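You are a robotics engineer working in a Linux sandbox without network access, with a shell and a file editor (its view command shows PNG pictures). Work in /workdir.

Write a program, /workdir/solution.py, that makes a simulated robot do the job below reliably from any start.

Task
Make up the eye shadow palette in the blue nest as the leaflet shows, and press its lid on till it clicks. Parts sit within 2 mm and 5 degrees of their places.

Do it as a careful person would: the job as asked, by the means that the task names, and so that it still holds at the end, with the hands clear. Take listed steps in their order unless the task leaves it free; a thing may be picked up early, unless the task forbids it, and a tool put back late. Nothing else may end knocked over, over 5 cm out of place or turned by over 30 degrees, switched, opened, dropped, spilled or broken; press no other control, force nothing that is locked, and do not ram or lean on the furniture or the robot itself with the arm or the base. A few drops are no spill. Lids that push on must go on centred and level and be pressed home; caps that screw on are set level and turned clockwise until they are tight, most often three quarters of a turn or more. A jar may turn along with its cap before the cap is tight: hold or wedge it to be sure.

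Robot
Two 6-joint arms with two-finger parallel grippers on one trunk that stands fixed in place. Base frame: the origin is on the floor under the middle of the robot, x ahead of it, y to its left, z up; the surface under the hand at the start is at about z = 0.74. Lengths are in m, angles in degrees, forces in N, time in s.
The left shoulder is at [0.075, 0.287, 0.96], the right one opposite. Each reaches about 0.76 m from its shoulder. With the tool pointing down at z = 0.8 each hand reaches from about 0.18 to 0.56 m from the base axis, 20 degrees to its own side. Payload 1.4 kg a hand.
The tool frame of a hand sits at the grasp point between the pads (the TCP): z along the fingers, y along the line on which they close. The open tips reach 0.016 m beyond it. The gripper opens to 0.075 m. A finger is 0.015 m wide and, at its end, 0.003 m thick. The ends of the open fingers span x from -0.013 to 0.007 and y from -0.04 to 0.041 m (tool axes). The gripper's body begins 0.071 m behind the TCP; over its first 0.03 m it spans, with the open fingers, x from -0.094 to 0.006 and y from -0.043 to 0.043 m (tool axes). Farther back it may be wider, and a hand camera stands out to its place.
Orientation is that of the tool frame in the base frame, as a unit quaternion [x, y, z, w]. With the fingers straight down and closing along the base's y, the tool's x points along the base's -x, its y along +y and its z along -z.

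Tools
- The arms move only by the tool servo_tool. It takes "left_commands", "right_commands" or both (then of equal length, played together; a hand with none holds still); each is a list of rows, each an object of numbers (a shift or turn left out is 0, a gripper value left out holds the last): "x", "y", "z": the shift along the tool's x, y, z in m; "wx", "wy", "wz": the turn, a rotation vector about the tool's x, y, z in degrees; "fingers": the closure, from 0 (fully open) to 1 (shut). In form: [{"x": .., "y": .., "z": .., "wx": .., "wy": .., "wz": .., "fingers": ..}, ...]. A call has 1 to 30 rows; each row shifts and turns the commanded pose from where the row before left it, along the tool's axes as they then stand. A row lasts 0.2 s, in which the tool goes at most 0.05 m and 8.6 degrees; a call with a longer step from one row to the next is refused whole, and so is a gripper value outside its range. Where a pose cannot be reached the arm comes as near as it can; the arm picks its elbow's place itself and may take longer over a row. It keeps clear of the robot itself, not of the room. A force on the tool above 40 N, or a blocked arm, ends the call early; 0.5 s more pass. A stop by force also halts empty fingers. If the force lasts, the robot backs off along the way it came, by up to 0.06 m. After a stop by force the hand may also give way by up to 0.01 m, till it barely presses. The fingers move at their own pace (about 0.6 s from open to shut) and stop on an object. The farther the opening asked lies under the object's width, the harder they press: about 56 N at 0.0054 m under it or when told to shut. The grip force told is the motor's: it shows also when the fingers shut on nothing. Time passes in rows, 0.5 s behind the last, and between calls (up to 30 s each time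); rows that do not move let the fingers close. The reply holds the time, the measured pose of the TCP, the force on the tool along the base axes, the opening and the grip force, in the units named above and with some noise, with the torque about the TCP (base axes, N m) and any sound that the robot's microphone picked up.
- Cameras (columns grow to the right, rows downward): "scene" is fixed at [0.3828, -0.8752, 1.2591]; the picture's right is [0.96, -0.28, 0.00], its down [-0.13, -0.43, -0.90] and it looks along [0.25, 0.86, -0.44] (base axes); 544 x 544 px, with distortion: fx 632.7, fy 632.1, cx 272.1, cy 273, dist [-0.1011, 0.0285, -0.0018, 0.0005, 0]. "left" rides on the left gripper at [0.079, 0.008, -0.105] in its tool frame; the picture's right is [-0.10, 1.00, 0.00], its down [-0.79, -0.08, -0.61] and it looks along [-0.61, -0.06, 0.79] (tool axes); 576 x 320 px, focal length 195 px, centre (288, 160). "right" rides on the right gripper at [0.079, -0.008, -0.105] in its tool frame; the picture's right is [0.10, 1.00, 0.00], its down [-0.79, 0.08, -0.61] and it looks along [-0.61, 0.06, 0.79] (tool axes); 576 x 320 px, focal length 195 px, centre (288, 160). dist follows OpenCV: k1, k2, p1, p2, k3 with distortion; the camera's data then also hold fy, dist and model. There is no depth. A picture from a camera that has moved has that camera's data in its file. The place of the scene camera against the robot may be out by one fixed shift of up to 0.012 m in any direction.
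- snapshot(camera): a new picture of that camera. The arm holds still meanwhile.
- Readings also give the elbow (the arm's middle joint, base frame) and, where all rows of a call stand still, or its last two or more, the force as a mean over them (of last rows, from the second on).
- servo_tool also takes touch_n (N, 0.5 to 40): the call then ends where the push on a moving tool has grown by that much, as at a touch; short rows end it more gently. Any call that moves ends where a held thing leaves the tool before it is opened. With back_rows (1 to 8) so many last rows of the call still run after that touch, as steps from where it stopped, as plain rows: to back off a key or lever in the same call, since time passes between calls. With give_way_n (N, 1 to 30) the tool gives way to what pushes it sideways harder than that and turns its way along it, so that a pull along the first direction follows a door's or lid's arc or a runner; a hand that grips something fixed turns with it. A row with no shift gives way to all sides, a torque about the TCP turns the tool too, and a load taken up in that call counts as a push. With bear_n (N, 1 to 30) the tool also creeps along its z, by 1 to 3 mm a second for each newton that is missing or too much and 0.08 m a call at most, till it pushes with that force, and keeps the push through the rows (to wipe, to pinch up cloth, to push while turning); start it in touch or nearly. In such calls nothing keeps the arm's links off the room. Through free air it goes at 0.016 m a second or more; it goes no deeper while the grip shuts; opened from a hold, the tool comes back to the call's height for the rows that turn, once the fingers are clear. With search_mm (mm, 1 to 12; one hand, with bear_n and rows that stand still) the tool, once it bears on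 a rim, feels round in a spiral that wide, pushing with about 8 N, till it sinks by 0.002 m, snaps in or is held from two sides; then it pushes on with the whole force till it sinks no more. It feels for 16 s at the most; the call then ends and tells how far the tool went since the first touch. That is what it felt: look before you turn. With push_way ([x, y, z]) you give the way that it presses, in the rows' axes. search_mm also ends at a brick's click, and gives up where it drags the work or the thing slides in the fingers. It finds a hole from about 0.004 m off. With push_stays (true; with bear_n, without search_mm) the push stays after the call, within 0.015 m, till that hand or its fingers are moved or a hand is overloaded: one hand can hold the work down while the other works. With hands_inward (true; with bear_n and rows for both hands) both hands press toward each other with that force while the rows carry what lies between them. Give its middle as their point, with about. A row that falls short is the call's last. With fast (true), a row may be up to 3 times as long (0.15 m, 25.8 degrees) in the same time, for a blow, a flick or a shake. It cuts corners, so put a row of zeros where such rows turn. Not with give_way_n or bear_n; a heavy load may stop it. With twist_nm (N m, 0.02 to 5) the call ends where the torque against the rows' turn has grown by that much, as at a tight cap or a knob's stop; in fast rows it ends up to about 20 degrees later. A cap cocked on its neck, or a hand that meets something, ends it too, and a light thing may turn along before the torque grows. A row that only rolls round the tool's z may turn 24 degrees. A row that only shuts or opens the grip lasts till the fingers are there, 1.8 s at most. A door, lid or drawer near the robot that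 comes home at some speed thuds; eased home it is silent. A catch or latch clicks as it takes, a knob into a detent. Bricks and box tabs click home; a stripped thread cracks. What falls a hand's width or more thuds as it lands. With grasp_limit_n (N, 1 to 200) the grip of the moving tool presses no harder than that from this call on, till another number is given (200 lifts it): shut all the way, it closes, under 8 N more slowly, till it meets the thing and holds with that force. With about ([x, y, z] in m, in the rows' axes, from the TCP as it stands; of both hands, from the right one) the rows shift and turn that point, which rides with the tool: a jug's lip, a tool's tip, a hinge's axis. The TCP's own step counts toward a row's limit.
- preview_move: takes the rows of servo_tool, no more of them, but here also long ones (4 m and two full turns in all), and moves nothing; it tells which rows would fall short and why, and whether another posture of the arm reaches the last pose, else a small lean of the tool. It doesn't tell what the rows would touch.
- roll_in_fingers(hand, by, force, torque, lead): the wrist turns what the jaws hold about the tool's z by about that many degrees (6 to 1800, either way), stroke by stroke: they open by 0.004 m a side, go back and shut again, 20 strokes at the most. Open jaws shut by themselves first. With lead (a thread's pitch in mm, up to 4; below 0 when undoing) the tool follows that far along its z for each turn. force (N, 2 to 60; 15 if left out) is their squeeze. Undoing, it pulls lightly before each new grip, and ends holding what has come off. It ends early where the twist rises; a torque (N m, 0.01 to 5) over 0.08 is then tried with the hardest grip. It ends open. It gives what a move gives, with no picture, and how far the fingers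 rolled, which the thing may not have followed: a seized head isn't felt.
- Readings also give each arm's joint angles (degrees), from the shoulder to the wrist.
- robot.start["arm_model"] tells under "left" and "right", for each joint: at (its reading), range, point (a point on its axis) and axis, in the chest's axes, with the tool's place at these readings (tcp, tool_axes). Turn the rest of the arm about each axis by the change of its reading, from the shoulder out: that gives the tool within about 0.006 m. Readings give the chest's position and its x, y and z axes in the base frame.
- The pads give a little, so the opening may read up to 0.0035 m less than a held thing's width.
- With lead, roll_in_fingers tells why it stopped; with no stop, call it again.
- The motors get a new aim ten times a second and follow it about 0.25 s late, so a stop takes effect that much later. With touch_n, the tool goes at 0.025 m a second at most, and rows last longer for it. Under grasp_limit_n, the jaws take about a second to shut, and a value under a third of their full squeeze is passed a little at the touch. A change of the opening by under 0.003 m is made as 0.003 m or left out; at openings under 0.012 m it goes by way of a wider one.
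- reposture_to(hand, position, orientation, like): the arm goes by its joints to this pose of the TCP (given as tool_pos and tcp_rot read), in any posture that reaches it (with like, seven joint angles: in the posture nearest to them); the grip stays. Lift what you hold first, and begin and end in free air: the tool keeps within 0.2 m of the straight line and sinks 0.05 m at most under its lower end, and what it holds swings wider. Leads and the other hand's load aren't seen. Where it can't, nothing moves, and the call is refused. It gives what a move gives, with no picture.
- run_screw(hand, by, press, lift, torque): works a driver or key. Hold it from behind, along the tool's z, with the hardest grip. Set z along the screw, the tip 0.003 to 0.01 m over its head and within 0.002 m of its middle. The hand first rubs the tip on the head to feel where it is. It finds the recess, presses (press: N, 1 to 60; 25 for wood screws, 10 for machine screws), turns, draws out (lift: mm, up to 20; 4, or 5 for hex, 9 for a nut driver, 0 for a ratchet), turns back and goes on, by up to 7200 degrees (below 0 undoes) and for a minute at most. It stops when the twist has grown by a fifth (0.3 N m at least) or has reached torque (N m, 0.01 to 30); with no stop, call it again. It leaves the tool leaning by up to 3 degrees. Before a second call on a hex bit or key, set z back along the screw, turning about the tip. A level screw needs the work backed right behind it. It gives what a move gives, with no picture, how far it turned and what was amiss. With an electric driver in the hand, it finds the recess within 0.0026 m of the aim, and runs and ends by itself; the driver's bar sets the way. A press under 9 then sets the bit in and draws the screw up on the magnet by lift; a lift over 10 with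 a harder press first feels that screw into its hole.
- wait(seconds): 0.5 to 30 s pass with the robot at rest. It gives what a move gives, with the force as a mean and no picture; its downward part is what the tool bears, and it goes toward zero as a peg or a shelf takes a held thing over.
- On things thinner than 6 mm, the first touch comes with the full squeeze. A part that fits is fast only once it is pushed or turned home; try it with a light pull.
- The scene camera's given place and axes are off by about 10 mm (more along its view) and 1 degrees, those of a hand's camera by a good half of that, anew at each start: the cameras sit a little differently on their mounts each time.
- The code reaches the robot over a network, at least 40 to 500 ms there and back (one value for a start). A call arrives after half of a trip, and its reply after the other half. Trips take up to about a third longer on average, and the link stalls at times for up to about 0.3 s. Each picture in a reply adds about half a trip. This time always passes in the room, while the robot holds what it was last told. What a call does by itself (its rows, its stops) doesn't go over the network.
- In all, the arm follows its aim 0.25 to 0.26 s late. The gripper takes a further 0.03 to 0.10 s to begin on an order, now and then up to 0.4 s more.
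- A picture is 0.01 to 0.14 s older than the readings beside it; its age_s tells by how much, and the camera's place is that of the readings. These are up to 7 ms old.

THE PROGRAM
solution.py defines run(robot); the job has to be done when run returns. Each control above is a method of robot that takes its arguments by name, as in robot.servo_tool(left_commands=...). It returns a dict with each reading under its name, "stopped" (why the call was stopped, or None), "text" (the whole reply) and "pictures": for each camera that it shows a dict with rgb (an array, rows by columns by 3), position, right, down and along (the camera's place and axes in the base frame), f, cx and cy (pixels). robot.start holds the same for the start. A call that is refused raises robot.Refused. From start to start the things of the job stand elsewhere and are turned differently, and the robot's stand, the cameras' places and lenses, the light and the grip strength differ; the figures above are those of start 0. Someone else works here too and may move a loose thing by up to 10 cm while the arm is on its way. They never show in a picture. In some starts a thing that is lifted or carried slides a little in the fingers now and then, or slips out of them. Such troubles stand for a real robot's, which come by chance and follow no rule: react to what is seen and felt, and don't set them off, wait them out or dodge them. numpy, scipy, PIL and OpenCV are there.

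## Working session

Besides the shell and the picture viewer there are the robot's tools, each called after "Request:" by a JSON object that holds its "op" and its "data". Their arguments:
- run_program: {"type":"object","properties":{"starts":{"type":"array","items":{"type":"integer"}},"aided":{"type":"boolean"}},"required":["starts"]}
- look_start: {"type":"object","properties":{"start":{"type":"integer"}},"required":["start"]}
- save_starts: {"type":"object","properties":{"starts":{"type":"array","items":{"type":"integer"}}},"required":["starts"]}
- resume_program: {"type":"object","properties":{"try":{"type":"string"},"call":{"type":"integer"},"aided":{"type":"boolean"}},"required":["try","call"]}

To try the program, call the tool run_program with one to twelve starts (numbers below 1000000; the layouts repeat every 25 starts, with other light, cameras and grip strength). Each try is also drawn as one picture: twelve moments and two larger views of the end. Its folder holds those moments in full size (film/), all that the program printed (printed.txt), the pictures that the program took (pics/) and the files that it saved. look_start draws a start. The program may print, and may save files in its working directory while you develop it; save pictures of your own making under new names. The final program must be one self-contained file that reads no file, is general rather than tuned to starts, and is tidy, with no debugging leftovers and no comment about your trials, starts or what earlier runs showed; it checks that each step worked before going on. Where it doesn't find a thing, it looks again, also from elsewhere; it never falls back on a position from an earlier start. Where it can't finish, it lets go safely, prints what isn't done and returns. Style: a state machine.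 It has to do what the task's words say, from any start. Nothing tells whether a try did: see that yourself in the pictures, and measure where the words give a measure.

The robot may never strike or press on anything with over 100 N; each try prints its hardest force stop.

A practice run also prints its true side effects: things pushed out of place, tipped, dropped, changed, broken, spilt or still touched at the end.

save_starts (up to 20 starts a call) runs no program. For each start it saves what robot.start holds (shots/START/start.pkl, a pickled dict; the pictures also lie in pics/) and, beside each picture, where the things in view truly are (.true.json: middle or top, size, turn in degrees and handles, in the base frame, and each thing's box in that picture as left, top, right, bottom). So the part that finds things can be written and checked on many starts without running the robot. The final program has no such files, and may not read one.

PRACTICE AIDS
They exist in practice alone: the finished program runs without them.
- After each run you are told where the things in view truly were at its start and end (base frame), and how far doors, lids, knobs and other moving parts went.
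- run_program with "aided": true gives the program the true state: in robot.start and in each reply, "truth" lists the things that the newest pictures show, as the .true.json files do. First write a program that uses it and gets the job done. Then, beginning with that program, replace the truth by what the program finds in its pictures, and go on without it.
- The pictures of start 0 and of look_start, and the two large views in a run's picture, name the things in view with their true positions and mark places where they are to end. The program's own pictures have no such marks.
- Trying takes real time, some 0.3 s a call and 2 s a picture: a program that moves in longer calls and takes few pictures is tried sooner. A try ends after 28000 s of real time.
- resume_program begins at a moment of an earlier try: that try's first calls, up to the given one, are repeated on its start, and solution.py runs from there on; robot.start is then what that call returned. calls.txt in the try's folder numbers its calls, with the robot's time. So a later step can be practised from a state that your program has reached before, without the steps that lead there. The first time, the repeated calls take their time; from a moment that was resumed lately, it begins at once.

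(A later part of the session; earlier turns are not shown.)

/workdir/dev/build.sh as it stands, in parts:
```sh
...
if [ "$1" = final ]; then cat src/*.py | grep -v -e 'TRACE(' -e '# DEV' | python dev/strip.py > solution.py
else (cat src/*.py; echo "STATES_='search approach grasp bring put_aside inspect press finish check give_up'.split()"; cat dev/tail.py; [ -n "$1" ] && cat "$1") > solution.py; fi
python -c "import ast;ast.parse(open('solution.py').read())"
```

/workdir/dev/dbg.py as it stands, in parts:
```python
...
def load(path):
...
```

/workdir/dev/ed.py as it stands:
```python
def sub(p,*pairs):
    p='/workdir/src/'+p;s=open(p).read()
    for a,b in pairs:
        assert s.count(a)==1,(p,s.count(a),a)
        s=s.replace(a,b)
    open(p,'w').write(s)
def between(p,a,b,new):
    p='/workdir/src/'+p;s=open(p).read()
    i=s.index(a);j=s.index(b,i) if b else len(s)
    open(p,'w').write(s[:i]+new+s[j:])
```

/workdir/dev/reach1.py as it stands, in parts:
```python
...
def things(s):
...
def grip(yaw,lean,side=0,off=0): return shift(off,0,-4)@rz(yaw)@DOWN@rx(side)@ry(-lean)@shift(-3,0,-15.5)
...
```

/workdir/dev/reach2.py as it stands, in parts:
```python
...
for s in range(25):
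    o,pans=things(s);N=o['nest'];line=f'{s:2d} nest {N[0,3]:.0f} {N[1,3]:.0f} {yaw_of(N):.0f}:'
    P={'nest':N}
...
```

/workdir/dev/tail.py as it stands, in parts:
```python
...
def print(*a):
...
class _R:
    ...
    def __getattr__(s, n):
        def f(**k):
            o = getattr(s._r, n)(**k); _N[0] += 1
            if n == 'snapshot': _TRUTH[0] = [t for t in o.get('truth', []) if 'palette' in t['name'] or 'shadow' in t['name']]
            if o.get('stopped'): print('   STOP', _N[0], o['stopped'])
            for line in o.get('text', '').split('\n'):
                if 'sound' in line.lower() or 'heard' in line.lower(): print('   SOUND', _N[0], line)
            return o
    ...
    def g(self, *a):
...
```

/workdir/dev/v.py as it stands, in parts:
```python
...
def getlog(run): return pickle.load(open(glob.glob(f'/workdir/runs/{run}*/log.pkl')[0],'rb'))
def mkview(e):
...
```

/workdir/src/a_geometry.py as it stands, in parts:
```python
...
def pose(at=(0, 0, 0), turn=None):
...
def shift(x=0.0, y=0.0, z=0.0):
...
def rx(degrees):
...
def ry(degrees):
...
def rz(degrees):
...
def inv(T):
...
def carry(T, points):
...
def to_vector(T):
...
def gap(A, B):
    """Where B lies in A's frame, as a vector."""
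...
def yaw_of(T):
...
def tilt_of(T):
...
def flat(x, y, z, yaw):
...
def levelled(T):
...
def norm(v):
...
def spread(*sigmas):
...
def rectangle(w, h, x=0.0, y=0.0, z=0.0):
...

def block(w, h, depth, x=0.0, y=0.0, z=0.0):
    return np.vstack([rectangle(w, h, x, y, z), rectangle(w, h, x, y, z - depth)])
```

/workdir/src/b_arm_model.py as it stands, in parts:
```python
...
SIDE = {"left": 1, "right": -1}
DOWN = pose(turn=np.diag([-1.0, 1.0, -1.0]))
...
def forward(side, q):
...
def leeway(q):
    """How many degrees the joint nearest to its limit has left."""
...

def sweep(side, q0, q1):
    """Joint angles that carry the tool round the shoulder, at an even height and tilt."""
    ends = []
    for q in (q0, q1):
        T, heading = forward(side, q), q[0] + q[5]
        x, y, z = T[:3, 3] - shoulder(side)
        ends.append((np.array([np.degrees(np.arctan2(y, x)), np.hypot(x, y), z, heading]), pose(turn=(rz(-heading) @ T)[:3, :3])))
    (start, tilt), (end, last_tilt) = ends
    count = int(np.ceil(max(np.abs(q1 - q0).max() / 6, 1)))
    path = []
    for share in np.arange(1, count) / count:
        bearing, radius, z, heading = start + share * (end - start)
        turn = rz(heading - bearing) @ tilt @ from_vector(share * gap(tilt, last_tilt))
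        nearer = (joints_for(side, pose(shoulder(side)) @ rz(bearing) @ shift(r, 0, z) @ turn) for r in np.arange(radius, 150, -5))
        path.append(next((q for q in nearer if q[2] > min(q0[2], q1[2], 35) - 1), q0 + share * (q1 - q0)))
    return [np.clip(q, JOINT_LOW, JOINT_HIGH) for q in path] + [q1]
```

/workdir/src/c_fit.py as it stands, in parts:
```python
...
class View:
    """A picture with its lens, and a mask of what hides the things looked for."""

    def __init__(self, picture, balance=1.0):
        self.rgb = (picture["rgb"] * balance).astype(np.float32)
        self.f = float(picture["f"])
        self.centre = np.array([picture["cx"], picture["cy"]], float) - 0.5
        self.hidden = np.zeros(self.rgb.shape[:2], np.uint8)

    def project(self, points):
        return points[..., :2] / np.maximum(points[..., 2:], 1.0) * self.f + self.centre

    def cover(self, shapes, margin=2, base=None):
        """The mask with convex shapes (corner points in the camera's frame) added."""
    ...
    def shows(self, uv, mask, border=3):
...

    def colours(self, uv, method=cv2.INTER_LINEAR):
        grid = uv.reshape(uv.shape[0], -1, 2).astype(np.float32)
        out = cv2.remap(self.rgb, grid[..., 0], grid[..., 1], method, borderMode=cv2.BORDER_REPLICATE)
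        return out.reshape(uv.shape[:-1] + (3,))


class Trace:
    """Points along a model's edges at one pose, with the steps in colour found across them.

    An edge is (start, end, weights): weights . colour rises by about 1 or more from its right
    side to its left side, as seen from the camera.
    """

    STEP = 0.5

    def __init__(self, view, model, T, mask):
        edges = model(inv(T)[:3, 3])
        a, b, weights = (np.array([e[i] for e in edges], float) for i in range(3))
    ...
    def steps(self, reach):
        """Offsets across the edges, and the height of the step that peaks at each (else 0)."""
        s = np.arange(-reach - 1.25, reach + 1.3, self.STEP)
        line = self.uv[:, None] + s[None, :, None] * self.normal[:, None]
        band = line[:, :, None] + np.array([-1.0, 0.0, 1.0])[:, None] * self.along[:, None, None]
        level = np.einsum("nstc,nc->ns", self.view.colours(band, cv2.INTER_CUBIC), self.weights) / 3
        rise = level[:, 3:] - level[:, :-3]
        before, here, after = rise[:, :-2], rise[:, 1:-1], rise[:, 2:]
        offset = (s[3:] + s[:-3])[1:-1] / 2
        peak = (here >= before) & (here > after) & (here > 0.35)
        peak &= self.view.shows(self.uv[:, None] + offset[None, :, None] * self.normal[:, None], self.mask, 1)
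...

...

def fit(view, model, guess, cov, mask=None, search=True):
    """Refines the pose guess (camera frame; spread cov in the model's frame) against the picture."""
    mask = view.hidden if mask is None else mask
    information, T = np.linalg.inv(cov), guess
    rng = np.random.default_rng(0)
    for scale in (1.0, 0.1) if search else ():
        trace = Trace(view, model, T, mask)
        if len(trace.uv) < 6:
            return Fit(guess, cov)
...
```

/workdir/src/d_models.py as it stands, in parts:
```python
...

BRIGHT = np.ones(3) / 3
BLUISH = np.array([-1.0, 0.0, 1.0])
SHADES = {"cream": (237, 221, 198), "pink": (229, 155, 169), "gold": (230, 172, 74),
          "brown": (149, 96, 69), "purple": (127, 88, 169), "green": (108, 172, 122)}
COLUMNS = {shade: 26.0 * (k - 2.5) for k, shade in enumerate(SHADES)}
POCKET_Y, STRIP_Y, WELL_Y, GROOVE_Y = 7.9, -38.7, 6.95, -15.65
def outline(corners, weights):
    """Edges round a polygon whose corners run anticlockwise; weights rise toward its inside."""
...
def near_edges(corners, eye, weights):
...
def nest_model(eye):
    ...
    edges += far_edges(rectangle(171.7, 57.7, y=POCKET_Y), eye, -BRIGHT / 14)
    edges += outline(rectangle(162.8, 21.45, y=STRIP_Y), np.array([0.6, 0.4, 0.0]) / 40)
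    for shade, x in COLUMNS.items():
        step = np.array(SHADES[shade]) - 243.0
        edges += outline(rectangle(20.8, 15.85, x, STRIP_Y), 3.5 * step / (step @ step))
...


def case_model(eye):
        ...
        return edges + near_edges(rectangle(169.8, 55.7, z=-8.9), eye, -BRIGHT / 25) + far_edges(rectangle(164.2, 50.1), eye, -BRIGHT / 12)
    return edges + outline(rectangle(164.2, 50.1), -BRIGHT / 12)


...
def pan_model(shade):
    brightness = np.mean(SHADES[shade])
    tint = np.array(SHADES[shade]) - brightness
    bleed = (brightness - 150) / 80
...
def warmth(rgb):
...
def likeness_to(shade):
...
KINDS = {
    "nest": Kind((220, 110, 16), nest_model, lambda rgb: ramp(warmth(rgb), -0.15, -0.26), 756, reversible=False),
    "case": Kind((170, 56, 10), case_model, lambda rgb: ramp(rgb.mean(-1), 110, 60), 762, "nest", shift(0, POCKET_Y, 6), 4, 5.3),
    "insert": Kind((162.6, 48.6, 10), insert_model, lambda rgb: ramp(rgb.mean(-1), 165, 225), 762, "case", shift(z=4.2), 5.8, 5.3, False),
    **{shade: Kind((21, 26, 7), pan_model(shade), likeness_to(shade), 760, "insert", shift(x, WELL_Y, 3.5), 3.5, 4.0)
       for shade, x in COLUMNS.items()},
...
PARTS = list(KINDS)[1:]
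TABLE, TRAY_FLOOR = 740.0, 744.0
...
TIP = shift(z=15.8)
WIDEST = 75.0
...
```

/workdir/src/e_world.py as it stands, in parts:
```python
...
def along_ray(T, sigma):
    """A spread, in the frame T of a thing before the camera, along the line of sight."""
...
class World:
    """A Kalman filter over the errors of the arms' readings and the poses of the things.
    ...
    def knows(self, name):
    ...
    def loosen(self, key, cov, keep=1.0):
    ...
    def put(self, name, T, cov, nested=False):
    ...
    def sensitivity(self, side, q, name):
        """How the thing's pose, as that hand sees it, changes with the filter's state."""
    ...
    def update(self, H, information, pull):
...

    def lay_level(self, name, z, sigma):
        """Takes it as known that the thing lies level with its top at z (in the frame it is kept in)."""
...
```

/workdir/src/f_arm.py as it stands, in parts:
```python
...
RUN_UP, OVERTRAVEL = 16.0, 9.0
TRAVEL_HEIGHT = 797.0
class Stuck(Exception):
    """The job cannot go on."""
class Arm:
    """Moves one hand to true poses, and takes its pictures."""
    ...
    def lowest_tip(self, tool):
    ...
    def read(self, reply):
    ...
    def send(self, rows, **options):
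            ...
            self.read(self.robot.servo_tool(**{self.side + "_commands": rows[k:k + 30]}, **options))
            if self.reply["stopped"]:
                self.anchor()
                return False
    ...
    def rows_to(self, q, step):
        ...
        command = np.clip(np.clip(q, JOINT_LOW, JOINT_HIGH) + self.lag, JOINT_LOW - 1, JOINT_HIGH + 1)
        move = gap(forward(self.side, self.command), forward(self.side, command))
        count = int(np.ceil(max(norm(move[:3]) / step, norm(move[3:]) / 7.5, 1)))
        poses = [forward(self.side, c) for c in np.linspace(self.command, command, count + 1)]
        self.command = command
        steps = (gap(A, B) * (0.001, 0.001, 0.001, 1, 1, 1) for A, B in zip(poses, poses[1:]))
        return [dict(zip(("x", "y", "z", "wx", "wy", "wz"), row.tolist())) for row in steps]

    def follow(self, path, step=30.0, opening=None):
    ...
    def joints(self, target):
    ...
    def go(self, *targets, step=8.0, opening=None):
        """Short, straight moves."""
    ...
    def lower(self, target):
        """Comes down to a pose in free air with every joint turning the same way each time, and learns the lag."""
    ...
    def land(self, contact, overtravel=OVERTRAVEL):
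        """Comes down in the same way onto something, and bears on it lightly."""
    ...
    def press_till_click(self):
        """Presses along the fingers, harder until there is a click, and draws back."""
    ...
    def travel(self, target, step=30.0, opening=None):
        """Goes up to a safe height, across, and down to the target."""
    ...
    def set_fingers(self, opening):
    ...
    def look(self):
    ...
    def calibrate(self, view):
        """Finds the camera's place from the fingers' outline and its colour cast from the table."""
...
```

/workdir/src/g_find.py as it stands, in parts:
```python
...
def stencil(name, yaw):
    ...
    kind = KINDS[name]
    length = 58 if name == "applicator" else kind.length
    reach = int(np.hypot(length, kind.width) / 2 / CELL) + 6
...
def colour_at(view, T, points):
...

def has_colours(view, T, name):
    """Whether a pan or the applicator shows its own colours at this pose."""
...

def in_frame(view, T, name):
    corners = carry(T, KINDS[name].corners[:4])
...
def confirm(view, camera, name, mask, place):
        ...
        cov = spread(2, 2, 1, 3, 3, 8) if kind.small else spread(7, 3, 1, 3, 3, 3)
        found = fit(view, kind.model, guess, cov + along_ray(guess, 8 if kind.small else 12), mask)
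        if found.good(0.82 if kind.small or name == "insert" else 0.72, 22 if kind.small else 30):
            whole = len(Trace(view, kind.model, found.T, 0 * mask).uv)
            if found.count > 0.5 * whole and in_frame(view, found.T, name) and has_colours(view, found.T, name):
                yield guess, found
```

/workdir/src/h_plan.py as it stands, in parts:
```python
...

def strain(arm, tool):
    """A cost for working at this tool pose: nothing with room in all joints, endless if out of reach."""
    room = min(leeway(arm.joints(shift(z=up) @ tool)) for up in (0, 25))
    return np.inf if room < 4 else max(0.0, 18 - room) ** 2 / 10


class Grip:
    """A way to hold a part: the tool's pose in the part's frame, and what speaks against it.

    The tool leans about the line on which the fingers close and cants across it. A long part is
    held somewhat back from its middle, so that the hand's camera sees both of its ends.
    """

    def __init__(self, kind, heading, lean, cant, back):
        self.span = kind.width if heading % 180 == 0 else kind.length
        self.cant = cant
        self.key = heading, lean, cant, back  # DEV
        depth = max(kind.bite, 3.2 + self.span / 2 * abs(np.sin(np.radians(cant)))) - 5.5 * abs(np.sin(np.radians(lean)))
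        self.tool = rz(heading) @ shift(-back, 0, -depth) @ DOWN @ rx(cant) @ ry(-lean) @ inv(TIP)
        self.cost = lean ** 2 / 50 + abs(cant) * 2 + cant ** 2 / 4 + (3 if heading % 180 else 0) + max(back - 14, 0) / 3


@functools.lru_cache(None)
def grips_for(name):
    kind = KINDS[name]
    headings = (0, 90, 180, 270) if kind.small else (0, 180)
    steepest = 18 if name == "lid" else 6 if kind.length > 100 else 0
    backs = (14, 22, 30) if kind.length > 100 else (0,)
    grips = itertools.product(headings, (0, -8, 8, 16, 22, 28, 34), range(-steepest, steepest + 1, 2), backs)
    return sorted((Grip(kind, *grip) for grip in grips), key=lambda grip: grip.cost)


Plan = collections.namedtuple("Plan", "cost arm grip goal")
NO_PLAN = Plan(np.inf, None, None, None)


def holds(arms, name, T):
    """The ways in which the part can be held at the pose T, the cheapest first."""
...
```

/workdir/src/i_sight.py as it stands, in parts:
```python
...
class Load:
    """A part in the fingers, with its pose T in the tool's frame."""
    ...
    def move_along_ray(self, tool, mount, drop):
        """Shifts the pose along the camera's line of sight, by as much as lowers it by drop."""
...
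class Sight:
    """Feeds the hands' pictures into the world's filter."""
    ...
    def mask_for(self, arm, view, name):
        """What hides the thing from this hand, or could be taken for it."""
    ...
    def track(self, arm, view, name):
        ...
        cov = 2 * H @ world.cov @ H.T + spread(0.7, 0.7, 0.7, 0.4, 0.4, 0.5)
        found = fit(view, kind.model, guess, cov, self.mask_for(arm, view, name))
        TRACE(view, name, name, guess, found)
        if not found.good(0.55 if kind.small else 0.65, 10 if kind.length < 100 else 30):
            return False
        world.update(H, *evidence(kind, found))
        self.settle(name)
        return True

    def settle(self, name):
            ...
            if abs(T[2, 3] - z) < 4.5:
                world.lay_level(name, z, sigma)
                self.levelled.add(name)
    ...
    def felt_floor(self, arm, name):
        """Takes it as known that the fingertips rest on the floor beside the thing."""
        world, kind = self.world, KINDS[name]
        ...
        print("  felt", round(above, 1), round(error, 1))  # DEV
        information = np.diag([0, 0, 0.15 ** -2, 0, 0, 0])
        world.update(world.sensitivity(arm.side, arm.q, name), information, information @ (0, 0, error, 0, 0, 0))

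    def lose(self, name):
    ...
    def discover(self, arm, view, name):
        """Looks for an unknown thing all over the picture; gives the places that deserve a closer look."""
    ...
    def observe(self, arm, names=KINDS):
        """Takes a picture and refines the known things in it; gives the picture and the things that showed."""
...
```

View /tmp/a.png

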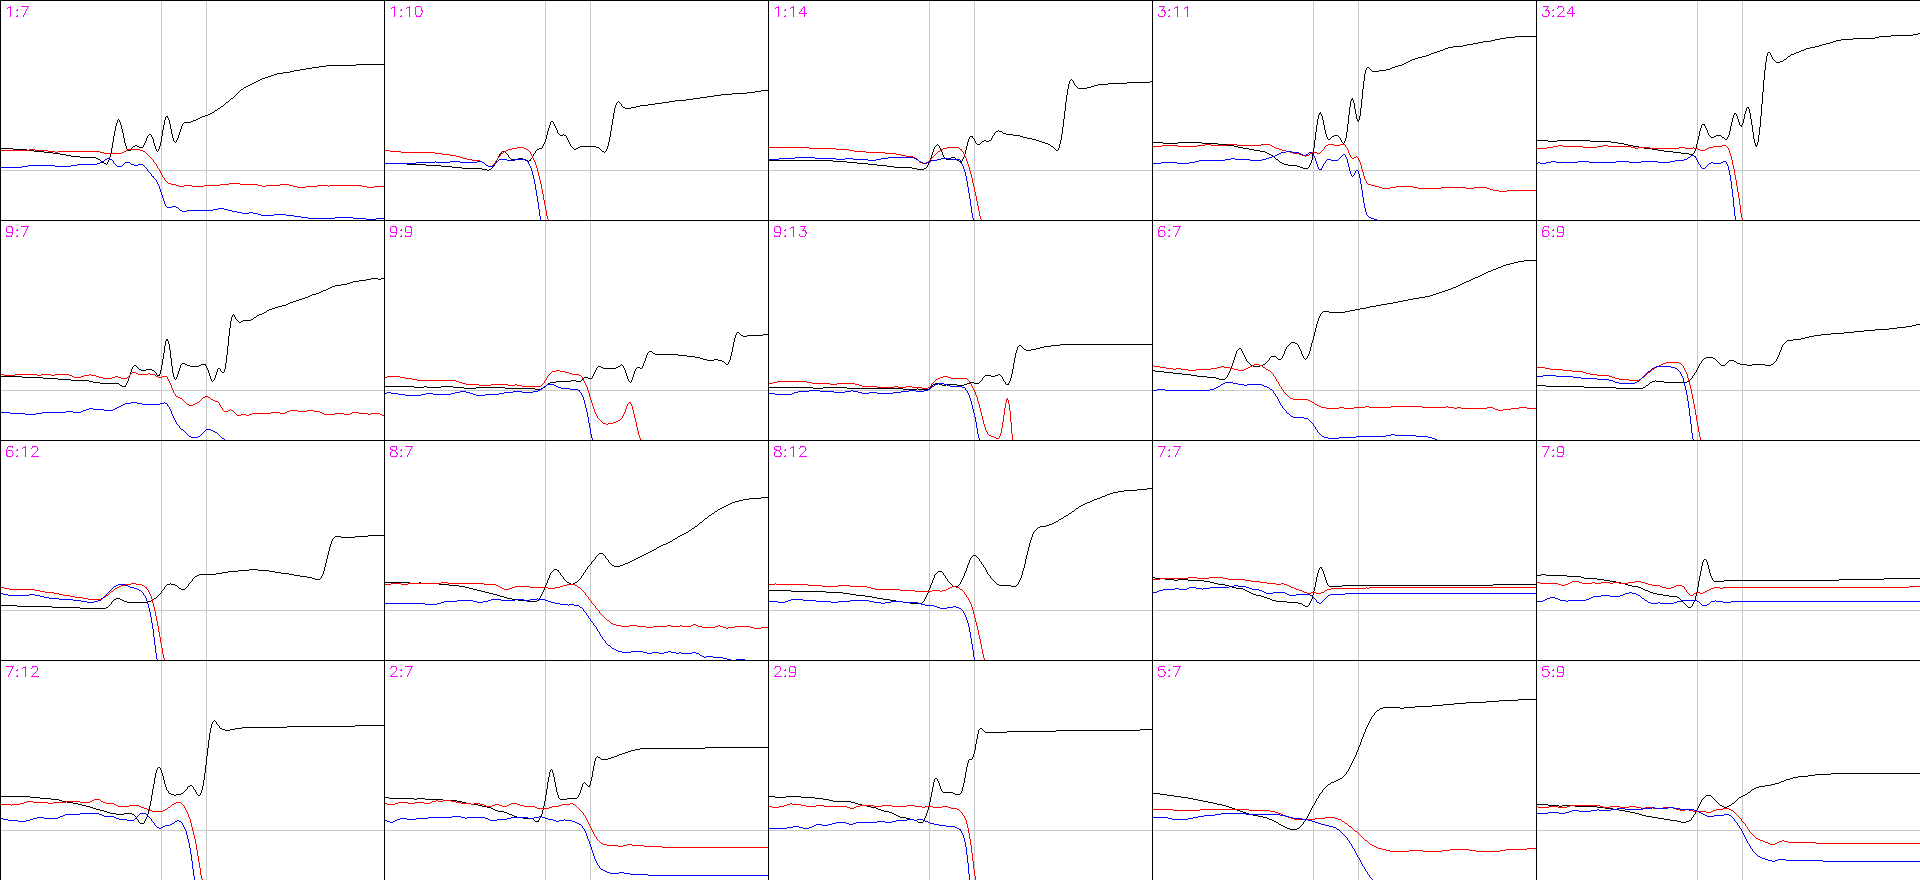

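```bash
cd /workdir && python - <<'E'
exec(open('/workdir/dev/ed.py').read())
sub('c_fit.py',
('''        self.f = float(picture["f"])
''','''        self.layers = np.dstack([self.rgb, np.clip(self.rgb @ np.float32([2, -1, -1]), -12, 12)])
        self.f = float(picture["f"])
'''),
('''    """A picture with its lens, and a mask of what hides the things looked for."""
''','''    """A picture with its lens, and a mask of what hides the things looked for.

    Its layers are red, green, blue, and a faint reddish tint that tells the case's rim from its reflections.
    """
'''),
('''    def colours(self, uv, method=cv2.INTER_LINEAR):
        grid = uv.reshape(uv.shape[0], -1, 2).astype(np.float32)
        out = cv2.remap(self.rgb, grid[..., 0], grid[..., 1], method, borderMode=cv2.BORDER_REPLICATE)
        return out.reshape(uv.shape[:-1] + (3,))
''','''    def sample(self, uv, method):
        grid = uv.reshape(uv.shape[0], -1, 2).astype(np.float32)
        out = cv2.remap(self.layers, grid[..., 0], grid[..., 1], method, borderMode=cv2.BORDER_REPLICATE)
        return out.reshape(uv.shape[:-1] + (4,))

    def colours(self, uv):
        return self.sample(uv, cv2.INTER_LINEAR)[..., :3]
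'''),
('self.view.colours(band, cv2.INTER_CUBIC)','self.view.sample(band, cv2.INTER_CUBIC)'),
('weights . colour rises by','weights . layers rises by'))
sub('d_models.py',
('''BRIGHT = np.ones(3) / 3
BLUISH = np.array([-1.0, 0.0, 1.0])
''','''BRIGHT, BLUISH, MAROON = np.array([[1 / 3, 1 / 3, 1 / 3, 0], [-1, 0, 1, 0], [0, 0, 0, 1]])
'''),
('np.array([0.6, 0.4, 0.0]) / 40','np.array([0.6, 0.4, 0, 0]) / 40'),
('step = np.array(SHADES[shade]) - 243.0','step = np.r_[np.array(SHADES[shade]) - 243.0, 0]'),
('tint = np.array(SHADES[shade]) - brightness','tint = np.r_[np.array(SHADES[shade]) - brightness, 0]'),
('''    return edges + outline(rectangle(164.2, 50.1), -BRIGHT / 12)''','''    return edges + outline(rectangle(164.2, 50.1), -BRIGHT / 12) + near_edges(rectangle(169.2, 55.1), eye, MAROON / 7)'''))
E
cd dev; cat > t12.py <<'E'
from v import *
for run in ('025_start1','021_start3','026_start9','026_start6','026_start8','026_start7','026_start2','026_start5'):
    L=getlog(run);o=[]
    for k,e in enumerate(L[:26]):
        if 'case' not in e['state']: continue
        F=[f for f in e['fits'] if f[1]=='case' and f[5]>60]
        if not F or 'search' in e['state']: continue
        f=F[-1];v=mkview(e);R=[]
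        for dx in (-2.5,0,2.5):
            r=fit(v,case_model,f[3]@shift(dx),spread(3.5,1,1,1,1,1));R.append(r)
        xs=[gap(f[3],r.T)[0]*np.sign(inv(f[3])[0,3]) for r in R]
        rel=''
        N=[g for g in e['fits'] if g[1]=='nest' and g[5]>60]
        if N: rel='(n%.1f)'%(inv(N[0][3])@R[1].T)[0,3]
        o.append(f"{k}{f[0][0]}:{xs[1]:.1f}{'!' if np.ptp(xs)>.3 else ''}/{R[1].share:.2f}[{(e['mount']@R[1].T)[0,3]:.1f}]{rel}")
    print(run,' '.join(o))
E
python t12.py
```

```text
025_start1 4c:-2.9/0.79[-16.3] 5c:-2.7/0.87[-12.4] 6c:-2.8/0.87[-15.1] 7c:-2.8/0.87[-16.3] 8h:-2.5/0.81[-16.1] 9h:-3.0/0.88[-16.7](n3.1) 10h:-3.1/0.86[-16.7](n1.1) 11h:-2.4/0.90[-16.8](n4.3) 12h:-2.3/0.82[-16.5](n-0.0) 13h:-2.2/0.89[-16.6](n0.8) 14h:-0.1/0.87[-16.6](n3.7) 15h:-2.3/0.88[-16.7](n-0.5) 16h:-0.1/0.89[-16.6](n2.2) 17h:-2.2/0.88[-16.6](n0.0) 18c:-0.1/0.91[-17.8](n0.1)
021_start3 8c:0.1/0.87[-16.3] 9c:0.0/0.85[-12.9] 10c:0.1/0.89[-12.6] 11c:0.0/0.84[-12.8] 12c:0.1/0.85[-13.2] 13h:0.0/0.81[-13.4] 14h:-1.6!/0.28[-14.5] 17c:-2.9/0.86[-15.8] 18c:0.0/0.86[-14.2] 19c:-0.0/0.83[-15.2] 20c:-0.0/0.84[-14.9] 21h:0.0/0.83[-15.1] 22h:-0.3/0.78[-15.4](n-2.5) 23h:-0.3/0.82[-15.4](n-2.7) 24h:-0.3/0.82[-15.4](n0.3) 25h:-0.3/0.82[-15.4](n0.7)
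026_start9 5c:-1.8/0.91[-4.7] 6c:-1.8/0.91[-7.8] 7c:-1.9/0.95[-14.5] 8h:0.1/0.92[-14.2] 9h:-0.0/0.88[-14.3](n2.9) 10h:-0.1/0.79[-14.4](n1.1) 11h:-0.0/0.81[-14.4](n-2.2) 12h:-5.4/0.80[-14.5](n1.1) 13c:0.2/0.87[-4.3](n1.4)
026_start6 2c:-2.6/0.75[-6.3] 3c:-2.9/0.83[-11.2] 4c:-2.8!/0.73[-16.5] 5c:-4.3/0.74[-16.0] 6c:-4.3/0.76[-16.7] 7h:-5.0/0.79[-17.2] 8h:-3.0/0.74[-17.2](n-1.1) 9h:-3.1/0.77[-17.3](n0.2) 10h:-3.0/0.81[-17.1](n5.6) 11h:-5.8/0.82[-16.9](n0.3) 12h:-3.1/0.82[-17.1](n8.2) 13h:-0.0/0.82[-17.2](n4.8) 14h:-0.0/0.83[-17.3](n-4.9) 15h:0.1/0.81[-17.2](n-0.6) 16c:0.1/0.81[-11.5](n-0.3)
026_start8 5c:0.0/0.78[-13.6] 6c:0.1/0.81[-11.0] 7c:0.0/0.76[-14.3] 8c:0.1/0.76[-14.0] 9h:0.1/0.77[-13.9] 10h:-0.1/0.77[-14.1](n-3.8) 11h:-0.2/0.75[-14.2](n0.3) 12h:-0.0/0.65[-14.1](n-1.7) 13h:-0.0/0.77[-14.1](n0.5) 14c:-0.1/0.81[-15.2](n0.3)
026_start7 5c:0.0/0.89[-20.7] 6c:0.0/0.86[-15.5] 7c:-0.0/0.84[-12.2] 8h:0.0/0.83[-12.2] 9h:0.0/0.87[-12.2](n-4.0) 10h:-0.0/0.74[-12.2](n-0.6) 11h:0.0/0.79[-12.2](n0.6) 12c:-0.6/0.78[-15.4](n0.8)
026_start2 5c:-0.0/0.82[-12.2] 6c:-0.0!/0.83[-11.8] 7c:0.0/0.83[-14.6] 8h:0.1/0.88[-14.4] 9h:-0.2/0.82[-14.6](n-2.5) 15h:-0.2/0.80[-14.6](n3.4) 16h:-0.0/0.79[-14.4](n1.5) 17h:-0.2/0.85[-14.6](n2.1) 18h:-0.0/0.82[-14.3](n1.6) 19h:0.0/0.84[-14.3](n0.4) 20h:0.0/0.83[-14.3](n-0.4) 21h:0.0/0.83[-14.3](n-0.8) 22h:0.0/0.81[-14.3](n-0.2) 23h:0.0/0.83[-14.3](n0.0) 24h:0.0/0.82[-14.3](n0.3) 25h:-0.0/0.77[-14.3](n-1.0)
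026_start5 8c:0.1/0.76[-14.7] 9c:0.2/0.80[-12.1] 10c:0.1/0.70[-12.1] 11h:0.0/0.78[-12.2] 12h:-0.3/0.70[-12.5](n-2.7) 13h:-0.2/0.80[-12.4](n-0.8) 14h:-0.0/0.80[-12.2](n-0.6) 15h:-0.0/0.80[-12.2](n1.8) 16h:0.0/0.82[-12.2](n0.3) 17h:-0.0/0.79[-12.2](n-0.2) 18h:0.0/0.81[-12.1](n-0.5) 19h:-0.0/0.72[-12.1](n-0.0) 20h:0.0/0.82[-12.1](n1.3) 21h:-0.0/0.78[-12.1](n-1.1) 22h:0.0/0.79[-12.1](n1.4) 23h:0.0/0.81[-12.1](n0.5) 24h:0.0/0.81[-12.1](n-0.3) 25h:0.0/0.79[-12.1](n1.4)
```

```bash
cd /workdir && ls runs/026_start8 | head -20; grep -h -i "short" runs/026_start*/calls.txt runs/026_start*/printed.txt | cut -c1-260 | head -5; tail -3 runs/026_start8/calls.txt | cut -c1-300; grep -h "lies" runs/025_start1/printed.txt runs/026_start*/printed.txt | head -60 | cut -c8- | paste - - ; grep -h STOP runs/02[56]*/printed.txt | cut -c1-200 | head
```

```text
calls.txt
film
film.png
log.pkl
pics
printed.txt
solution.py
415 815.4 s snapshot
416 818.0 s servo_tool
417 818.0 s snapshot
 [-0.   0.2  0.9  0.6  0.2  0. ]	 [ 0.3 -0.4 -0.2  0.1  0.   0.2]
 [ 0.8  0.4  0.7  0.3 -0.1 -0.6]	 [ 0.2  0.2  0.   0.2  0.8 -0.1]
 [-0.1 -0.7 -0.5 -0.1  1.2 -0.3]	 [ 0.   0.1  0.2  0.3  0.3 -0.1]
 [-0.2 -0.7 -0.3  0.1  0.9  0.3]	 [ 0.4 -0.4 -0.7 -0.4 -0.1 -0.2]
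 [ 0.1 -0.4  0.2 -3.   1.4 -0.1]	 [ 1.4 -0.1  2.1  0.2  0.1 -0.4]
 [ 2.1 -0.3  0.3 -0.   0.3 -0.3]	 [-0.2  0.6  0.1 -0.2  0.1  0. ]
 [ 0.2  0.4  1.1 -0.2  0.5  0.1]	 [ 0.5 -0.   0.1  0.5 -0.  -0. ]
 [ 0.4 -0.1 -0.4  0.2 -0.  -0.1]	 [-1.1 -0.2  0.3  0.7 -0.2 -0. ]
 [ 0.5  0.1 -0.2  0.2  0.3 -0.5]	 [-0.2 -0.8 -0.5  0.   0.7 -0.4]
 [-0.5 -0.6 -0.8 -0.   0.8 -0.3]	 [ 0.3  0.2 -0.4  0.4 -0.1  0.1]
 [-0.7 -0.3 -0.7  0.2  0.7  0.6]	 [ 0.3  0.1 -0.3  0.2 -0.2 -0.4]
 [-0.2 -0.2 -1.   1.  -1.7 -0.3]	 [ 1.   0.1  0.9  0.6 -0.4 -0.1]
 [-0.4  1.1 -0.4  0.2  0.3  0. ]	 [ 0.4  0.   0.2  0.3 -0.1 -0.2]
 [-0.1 -0.9 -0.  -0.3 -0.3  0.5]	 [ 0.1  0.6 -0.2  0.   0.6 -0.5]
 [ 0.4  0.2 -0.5  0.2 -0.   0. ]	 [-0.  -0.2  0.1 -0.   0.7  0.1]
 [-0.2  0.2 -0.6  0.1  0.  -0.9]	 [-0.2  0.4 -0.5  0.8  0.3  0.2]
 [-0.5 -0.   0.1  0.4  0.3  0.1]	 [ 0.4 -0.2  0.2 -0.  -0.   0.1]
   STOP 64 stopped in row 9 (right hand): the held thing left the tool; the commanded pose is now the measured one
```

```bash
cd /workdir && python - <<'E'
exec(open('/workdir/dev/ed.py').read())
sub('a_geometry.py',('''def block(w, h,''','''def overlap(corners, others):
    """Whether two convex outlines meet, as seen from above."""
    return cv2.intersectConvexConvex(np.float32(corners[:, :2]), np.float32(others[:, :2]))[0] > 0


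def block(w, h,'''))
sub('b_arm_model.py',('''def sweep(side''','''def trunk_gap(tool):
    """How far the gripper and the wrist stay from the robot's trunk."""
    return float((carry(tool, [(-46, 0, -62), (40, 0, -167)])[:, 0] - (253, 209)).min())


def sweep(side'''))
between('e_world.py','    def lay_level(',None,'''    def pin(self, name, T, cov):
        """Takes it as known that the thing lies at T, within the spread cov."""
        H = np.zeros((6, len(self.cov)))
        H[:, self.slot[name]] = np.eye(6)
        information = np.linalg.inv(cov)
        self.update(H, information, information @ gap(self.pose(name), T))

    def off_seat(self, name, T):
        """A pose of the part in the frame of its seat, whichever way round it may go in."""
        return min((inv(self.seat(name)) @ T @ rz(turn) for turn in KINDS[name].turns), key=lambda off: abs(yaw_of(off)))
''')
sub('f_arm.py',
('''            if self.reply["stopped"]:
''','''            if self.reply["stopped"] or re.search(r"(fell|falls?) short", self.reply["text"]):
'''),
('''        move = gap(forward(self.side, self.command), forward(self.side, command))
        count = int(np.ceil(max(norm(move[:3]) / step, norm(move[3:]) / 7.5, 1)))
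        poses = [forward(self.side, c) for c in np.linspace(self.command, command, count + 1)]
        self.command = command
        steps = (gap(A, B) * (0.001, 0.001, 0.001, 1, 1, 1) for A, B in zip(poses, poses[1:]))
        return [dict(zip(("x", "y", "z", "wx", "wy", "wz"), row.tolist())) for row in steps]
''','''        for count in itertools.count(1):
            poses = [forward(self.side, c) for c in np.linspace(self.command, command, count + 1)]
            moves = [gap(A, B) for A, B in zip(poses, poses[1:])]
            if all(norm(move[:3]) <= step and norm(move[3:]) <= 7.5 for move in moves):
                break
        self.command = command
        return [dict(zip(("x", "y", "z", "wx", "wy", "wz"), (move * (0.001, 0.001, 0.001, 1, 1, 1)).tolist())) for move in moves]
'''))
between('g_find.py','def has_colours(','def in_frame(','''def shade_of(colour):
    shade = max(SHADES, key=lambda shade: likeness_to(shade)(colour))
    return shade if likeness_to(shade)(colour) > 0.02 else None


def has_colours(view, T, name, mask):
    """Whether a pan, the applicator or the nest's colour strip shows its own colours at this pose."""
    if name in SHADES:
        return shade_of(colour_at(view, T, np.vstack([rectangle(12, 15), rectangle(5, 6)]))) == name
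    if name == "applicator":
        tips = [colour_at(view, T, rectangle(6, 2, x, z=-1)) for x in (-36, 36)]
        return all(0.07 < warmth(tip) < 0.3 and tip.mean() > 120 for tip in tips)
    if name == "nest":
        swatches = {shade: rectangle(10, 6, x, STRIP_Y) for shade, x in COLUMNS.items()}
        matches = [shade_of(colour_at(view, T, points)) == shade for shade, points in swatches.items()
                   if view.shows(view.project(carry(T, points)), mask).all()]
        return 2 * sum(matches) >= len(matches)
    return True


def best_fit(view, name, guess, cov, mask):
    """A fit and its guess; a thing with a row of like marks is also tried one mark farther to each side."""
    slips = (0, -26, 26) if name in ("nest", "insert") and cov[0, 0] > 5 ** 2 else (0,)
    fits = [fit(view, KINDS[name].model, guess, cov, mask, shift(slip)) for slip in slips]
    return max(fits, key=lambda found: found.share * found.count)


''')
sub('g_find.py',('''"""A fit and its guess; a thing with''','''"""Fits a thing; one with'''),
('found = fit(view, kind.model, guess, cov + along_ray(guess, 8 if kind.small else 12), mask)','found = best_fit(view, name, guess, cov + along_ray(guess, 8 if kind.small else 12), mask)'),
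('has_colours(view, found.T, name):','has_colours(view, found.T, name, mask):'))
sub('c_fit.py',('def fit(view, model, guess, cov, mask=None, search=True):','def fit(view, model, guess, cov, mask=None, head_start=np.eye(4)):'),
('information, T = np.linalg.inv(cov), guess\n','information, T = np.linalg.inv(cov), guess @ head_start\n'),
('for scale in (1.0, 0.1) if search else ():','for scale in (1.0, 0.1):'))
sub('i_sight.py',
('''        found = fit(view, kind.model, guess, cov, self.mask_for(arm, view, name))
''','''        mask = self.mask_for(arm, view, name)
        found = best_fit(view, name, guess, cov, mask)
'''),
('''10 if kind.length < 100 else 30):
            return False
''','''10 if kind.length < 100 else 30):
            return False
        if name == "nest" and not has_colours(view, found.T, name, mask):
            return False
'''),
('world.lay_level(name, z, sigma)','world.pin(name, flat(T[0, 3], T[1, 3], z, yaw_of(T)), spread(100, 100, sigma, 0.1, 0.1, 100))'),
('''        """Takes it as known that the fingertips rest on the floor beside the thing."""''','''        """Takes it as known that the fingertips rest on the floor beside the thing, if that can be."""'''),
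('''        information = np.diag([0, 0, 0.15 ** -2, 0, 0, 0])
        world.update(world.sensitivity(arm.side, arm.q, name), information, information @ (0, 0, error, 0, 0, 0))
''','''        if abs(error) > 6:
            return False
        information = np.diag([0, 0, 0.15 ** -2, 0, 0, 0])
        world.update(world.sensitivity(arm.side, arm.q, name), information, information @ (0, 0, error, 0, 0, 0))
        return True
'''))
between('h_plan.py','def strain(','Plan = coll','''def strain(arm, tool):
    """A cost for working at this tool pose: nothing with room in all joints, endless if out of reach."""
    room = trunk_gap(tool) / 2
    for up in (25, 0):
        if room >= 4:
            room = min(room, leeway(arm.joints(shift(z=up) @ tool)))
    return np.inf if room < 4 else max(0.0, 18 - room) ** 2 / 10


Grip = collections.namedtuple("Grip", "cost tool span across cant key")


def make_grip(kind, heading, lean, cant, back):
    """A way to hold a part: what speaks against it, and the tool's pose in the part's frame.

    The tool leans about the line on which the fingers close and cants across it. A long part is
    held somewhat back from its middle, so that the hand's camera sees both of its ends.
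    """
    across = heading % 180 == 0
    span = kind.width if across else kind.length
    depth = max(kind.bite, 3.2 + span / 2 * abs(np.sin(np.radians(cant)))) - 5.5 * abs(np.sin(np.radians(lean)))
    tool = rz(heading) @ shift(-back, 0, -depth) @ DOWN @ rx(cant) @ ry(-lean) @ inv(TIP)
    cost = lean ** 2 / 50 + abs(cant) * 2 + cant ** 2 / 4 + 3 * (not across) + max(back - 14, 0) / 3
    return Grip(cost, tool, span, across, cant, (heading, lean, cant, back))


@functools.lru_cache(None)
def grips_for(name):
    kind = KINDS[name]
    headings = (0, 90, 180, 270) if kind.small else (0, 180)
    steepest = 18 if name == "lid" else 6 if kind.length > 100 else 0
    backs = (14, 22, 30) if kind.length > 100 else (0,)
    grips = itertools.product(headings, (0, -8, 8, 16, 22, 28, 34), range(-steepest, steepest + 1, 2), backs)
    return [make_grip(kind, *grip) for grip in grips]


''')
between('h_plan.py','def holds(',None,'''def holds(arms, name, poses):
    """The ways in which the part can be held at one of these poses, the cheapest first."""
    ways = itertools.product(arms, grips_for(name), poses)
    plans = (Plan(grip.cost + strain(arm, T @ grip.tool), arm, grip, T) for arm, grip, T in ways)
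    return sorted((plan for plan in plans if plan.cost < np.inf), key=lambda plan: plan.cost)


def best_carry(picks, goals, limit=np.inf):
    """The cheapest of the picks whose grip also reaches one of the goals."""
    best = NO_PLAN
    for pick, goal in itertools.product(picks, goals):
        if pick.cost >= min(best.cost, limit):
            break
        cost = pick.cost + strain(pick.arm, goal @ pick.grip.tool)
        if cost < best.cost:
            best = pick._replace(cost=cost, goal=goal)
    return best


def best_detour(picks, placings, spots):
    """The cheapest way to carry a part by way of one of the spots, where it is taken anew."""
    best = NO_PLAN
    for spot in spots if picks and placings else ():
        first = best_carry(picks[:30], [spot], best.cost - placings[0].cost)
        second = best_carry(placings[:30], [spot], best.cost - first.cost) if first.arm else NO_PLAN
        if first.cost + second.cost < best.cost:
            best = first._replace(cost=first.cost + second.cost)
    return best


def vantage(arm, points, nearest, anew=False):
    """The cost and the tool pose for seeing the points clear of the fingers and their load; anew, from another side."""
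    best, heading = (np.inf, None), yaw_of(arm.tool @ DOWN)
    aim = np.array([0.55, -0.33, 0.77] if arm.load and not arm.load.kind.small else [0, -0.37, 0.93])
    for distance, turn, lean in itertools.product(nearest * np.array([1, 1.25, 1.55]), range(-180, 180, 20), (0, -12, 12, 24)):
        tool = rz(heading + turn) @ DOWN @ ry(-lean)
        tool[:3, 3] = points.mean(0) - carry(tool @ arm.mount, distance * aim)
        if max(abs(tool[1, 3]), abs((tool @ arm.mount)[1, 3])) > 440 or (tool @ TIP)[2, 3] < TRAVEL_HEIGHT:
            continue
        x, y, z = carry(inv(tool @ arm.mount), points).T
        outside = np.maximum(np.abs(y / z + 0.45) - 0.32, 0) + np.maximum(np.abs(x / z) - 1.3, 0)
        turning = max(0, 120 - abs(turn)) / 3 if anew else turn ** 2 / 3000
        cost = strain(arm, tool) + 25 * outside.sum() + 12 * distance / nearest + turning + lean ** 2 / 100
        if cost < best[0]:
            best = (cost, tool)
    return best
''')
E
cat > src/j_job.py <<'E'

# ---------------------------------------------------------------- the job

PINCH = 4.6
DETOUR_COST = 14.0
LOOKOUTS = [(x, y) for x in (300, 430, 560) for y in (-360, -180, 0, 180, 360)]
ON_BORDER = (0, 15.5, 0)
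NUDGED = spread(0.5, 0.5, 0, 0, 0, 0.3)
LET_GO = spread(1.5, 1.5, 2.0, 4, 4, 3)
SEATED = spread(0.5, 0.5, 0.1, 0.1, 0.1, 0.3)


class Job:
    """The state machine. Each state does one step, checks it and returns the next state."""

    def __init__(self, robot):
        self.world = World()
        self.sight = Sight(self.world)
        self.arms = [Arm(robot, self.world, side) for side in SIDE]
        self.done, self.trays, self.tries = [], [], collections.Counter()
        self.whereabouts = {name: (430, 0) if name == "nest" else (520, 320 if kind.length > 100 else -320) for name, kind in KINDS.items()}
        self.part = self.wanted = self.plan = self.arm = None
        self.direct, self.turn, self.lead, self.landings, self.rise = True, 0, np.zeros(3), 0, 0.0

    def count_try(self, what, limit):
        self.tries[self.part, what] += 1
        if self.tries[self.part, what] > limit:
            raise Stuck(f"too many tries to {what} the {self.part or 'palette'}")

    def take_over(self, arm):
        """Parks the other hand, so that this one has the table to itself."""
        for other in self.arms:
            park = flat(290, SIDE[other.side] * 380, 950, 0) @ DOWN
            if other is not arm and norm((other.tool - park)[:3, 3]) > 60:
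                other.travel(park, step=45)
        self.arm = arm

    def look_at(self, points, nearest, arms=(), anew=False):
        """Moves the loaded hand, or else the better placed one, to see the points; tells whether it could."""
        arms = arms or [arm for arm in self.arms if arm.load] or self.arms
        options = [(*vantage(arm, points, nearest, anew), arm) for arm in arms]
        _, tool, arm = min(options, key=lambda o: o[0] + 8 * (o[2] is not self.arm) - SIDE[o[2].side] * points[:, 1].mean() / 15)
        if tool is not None:
            self.take_over(arm)
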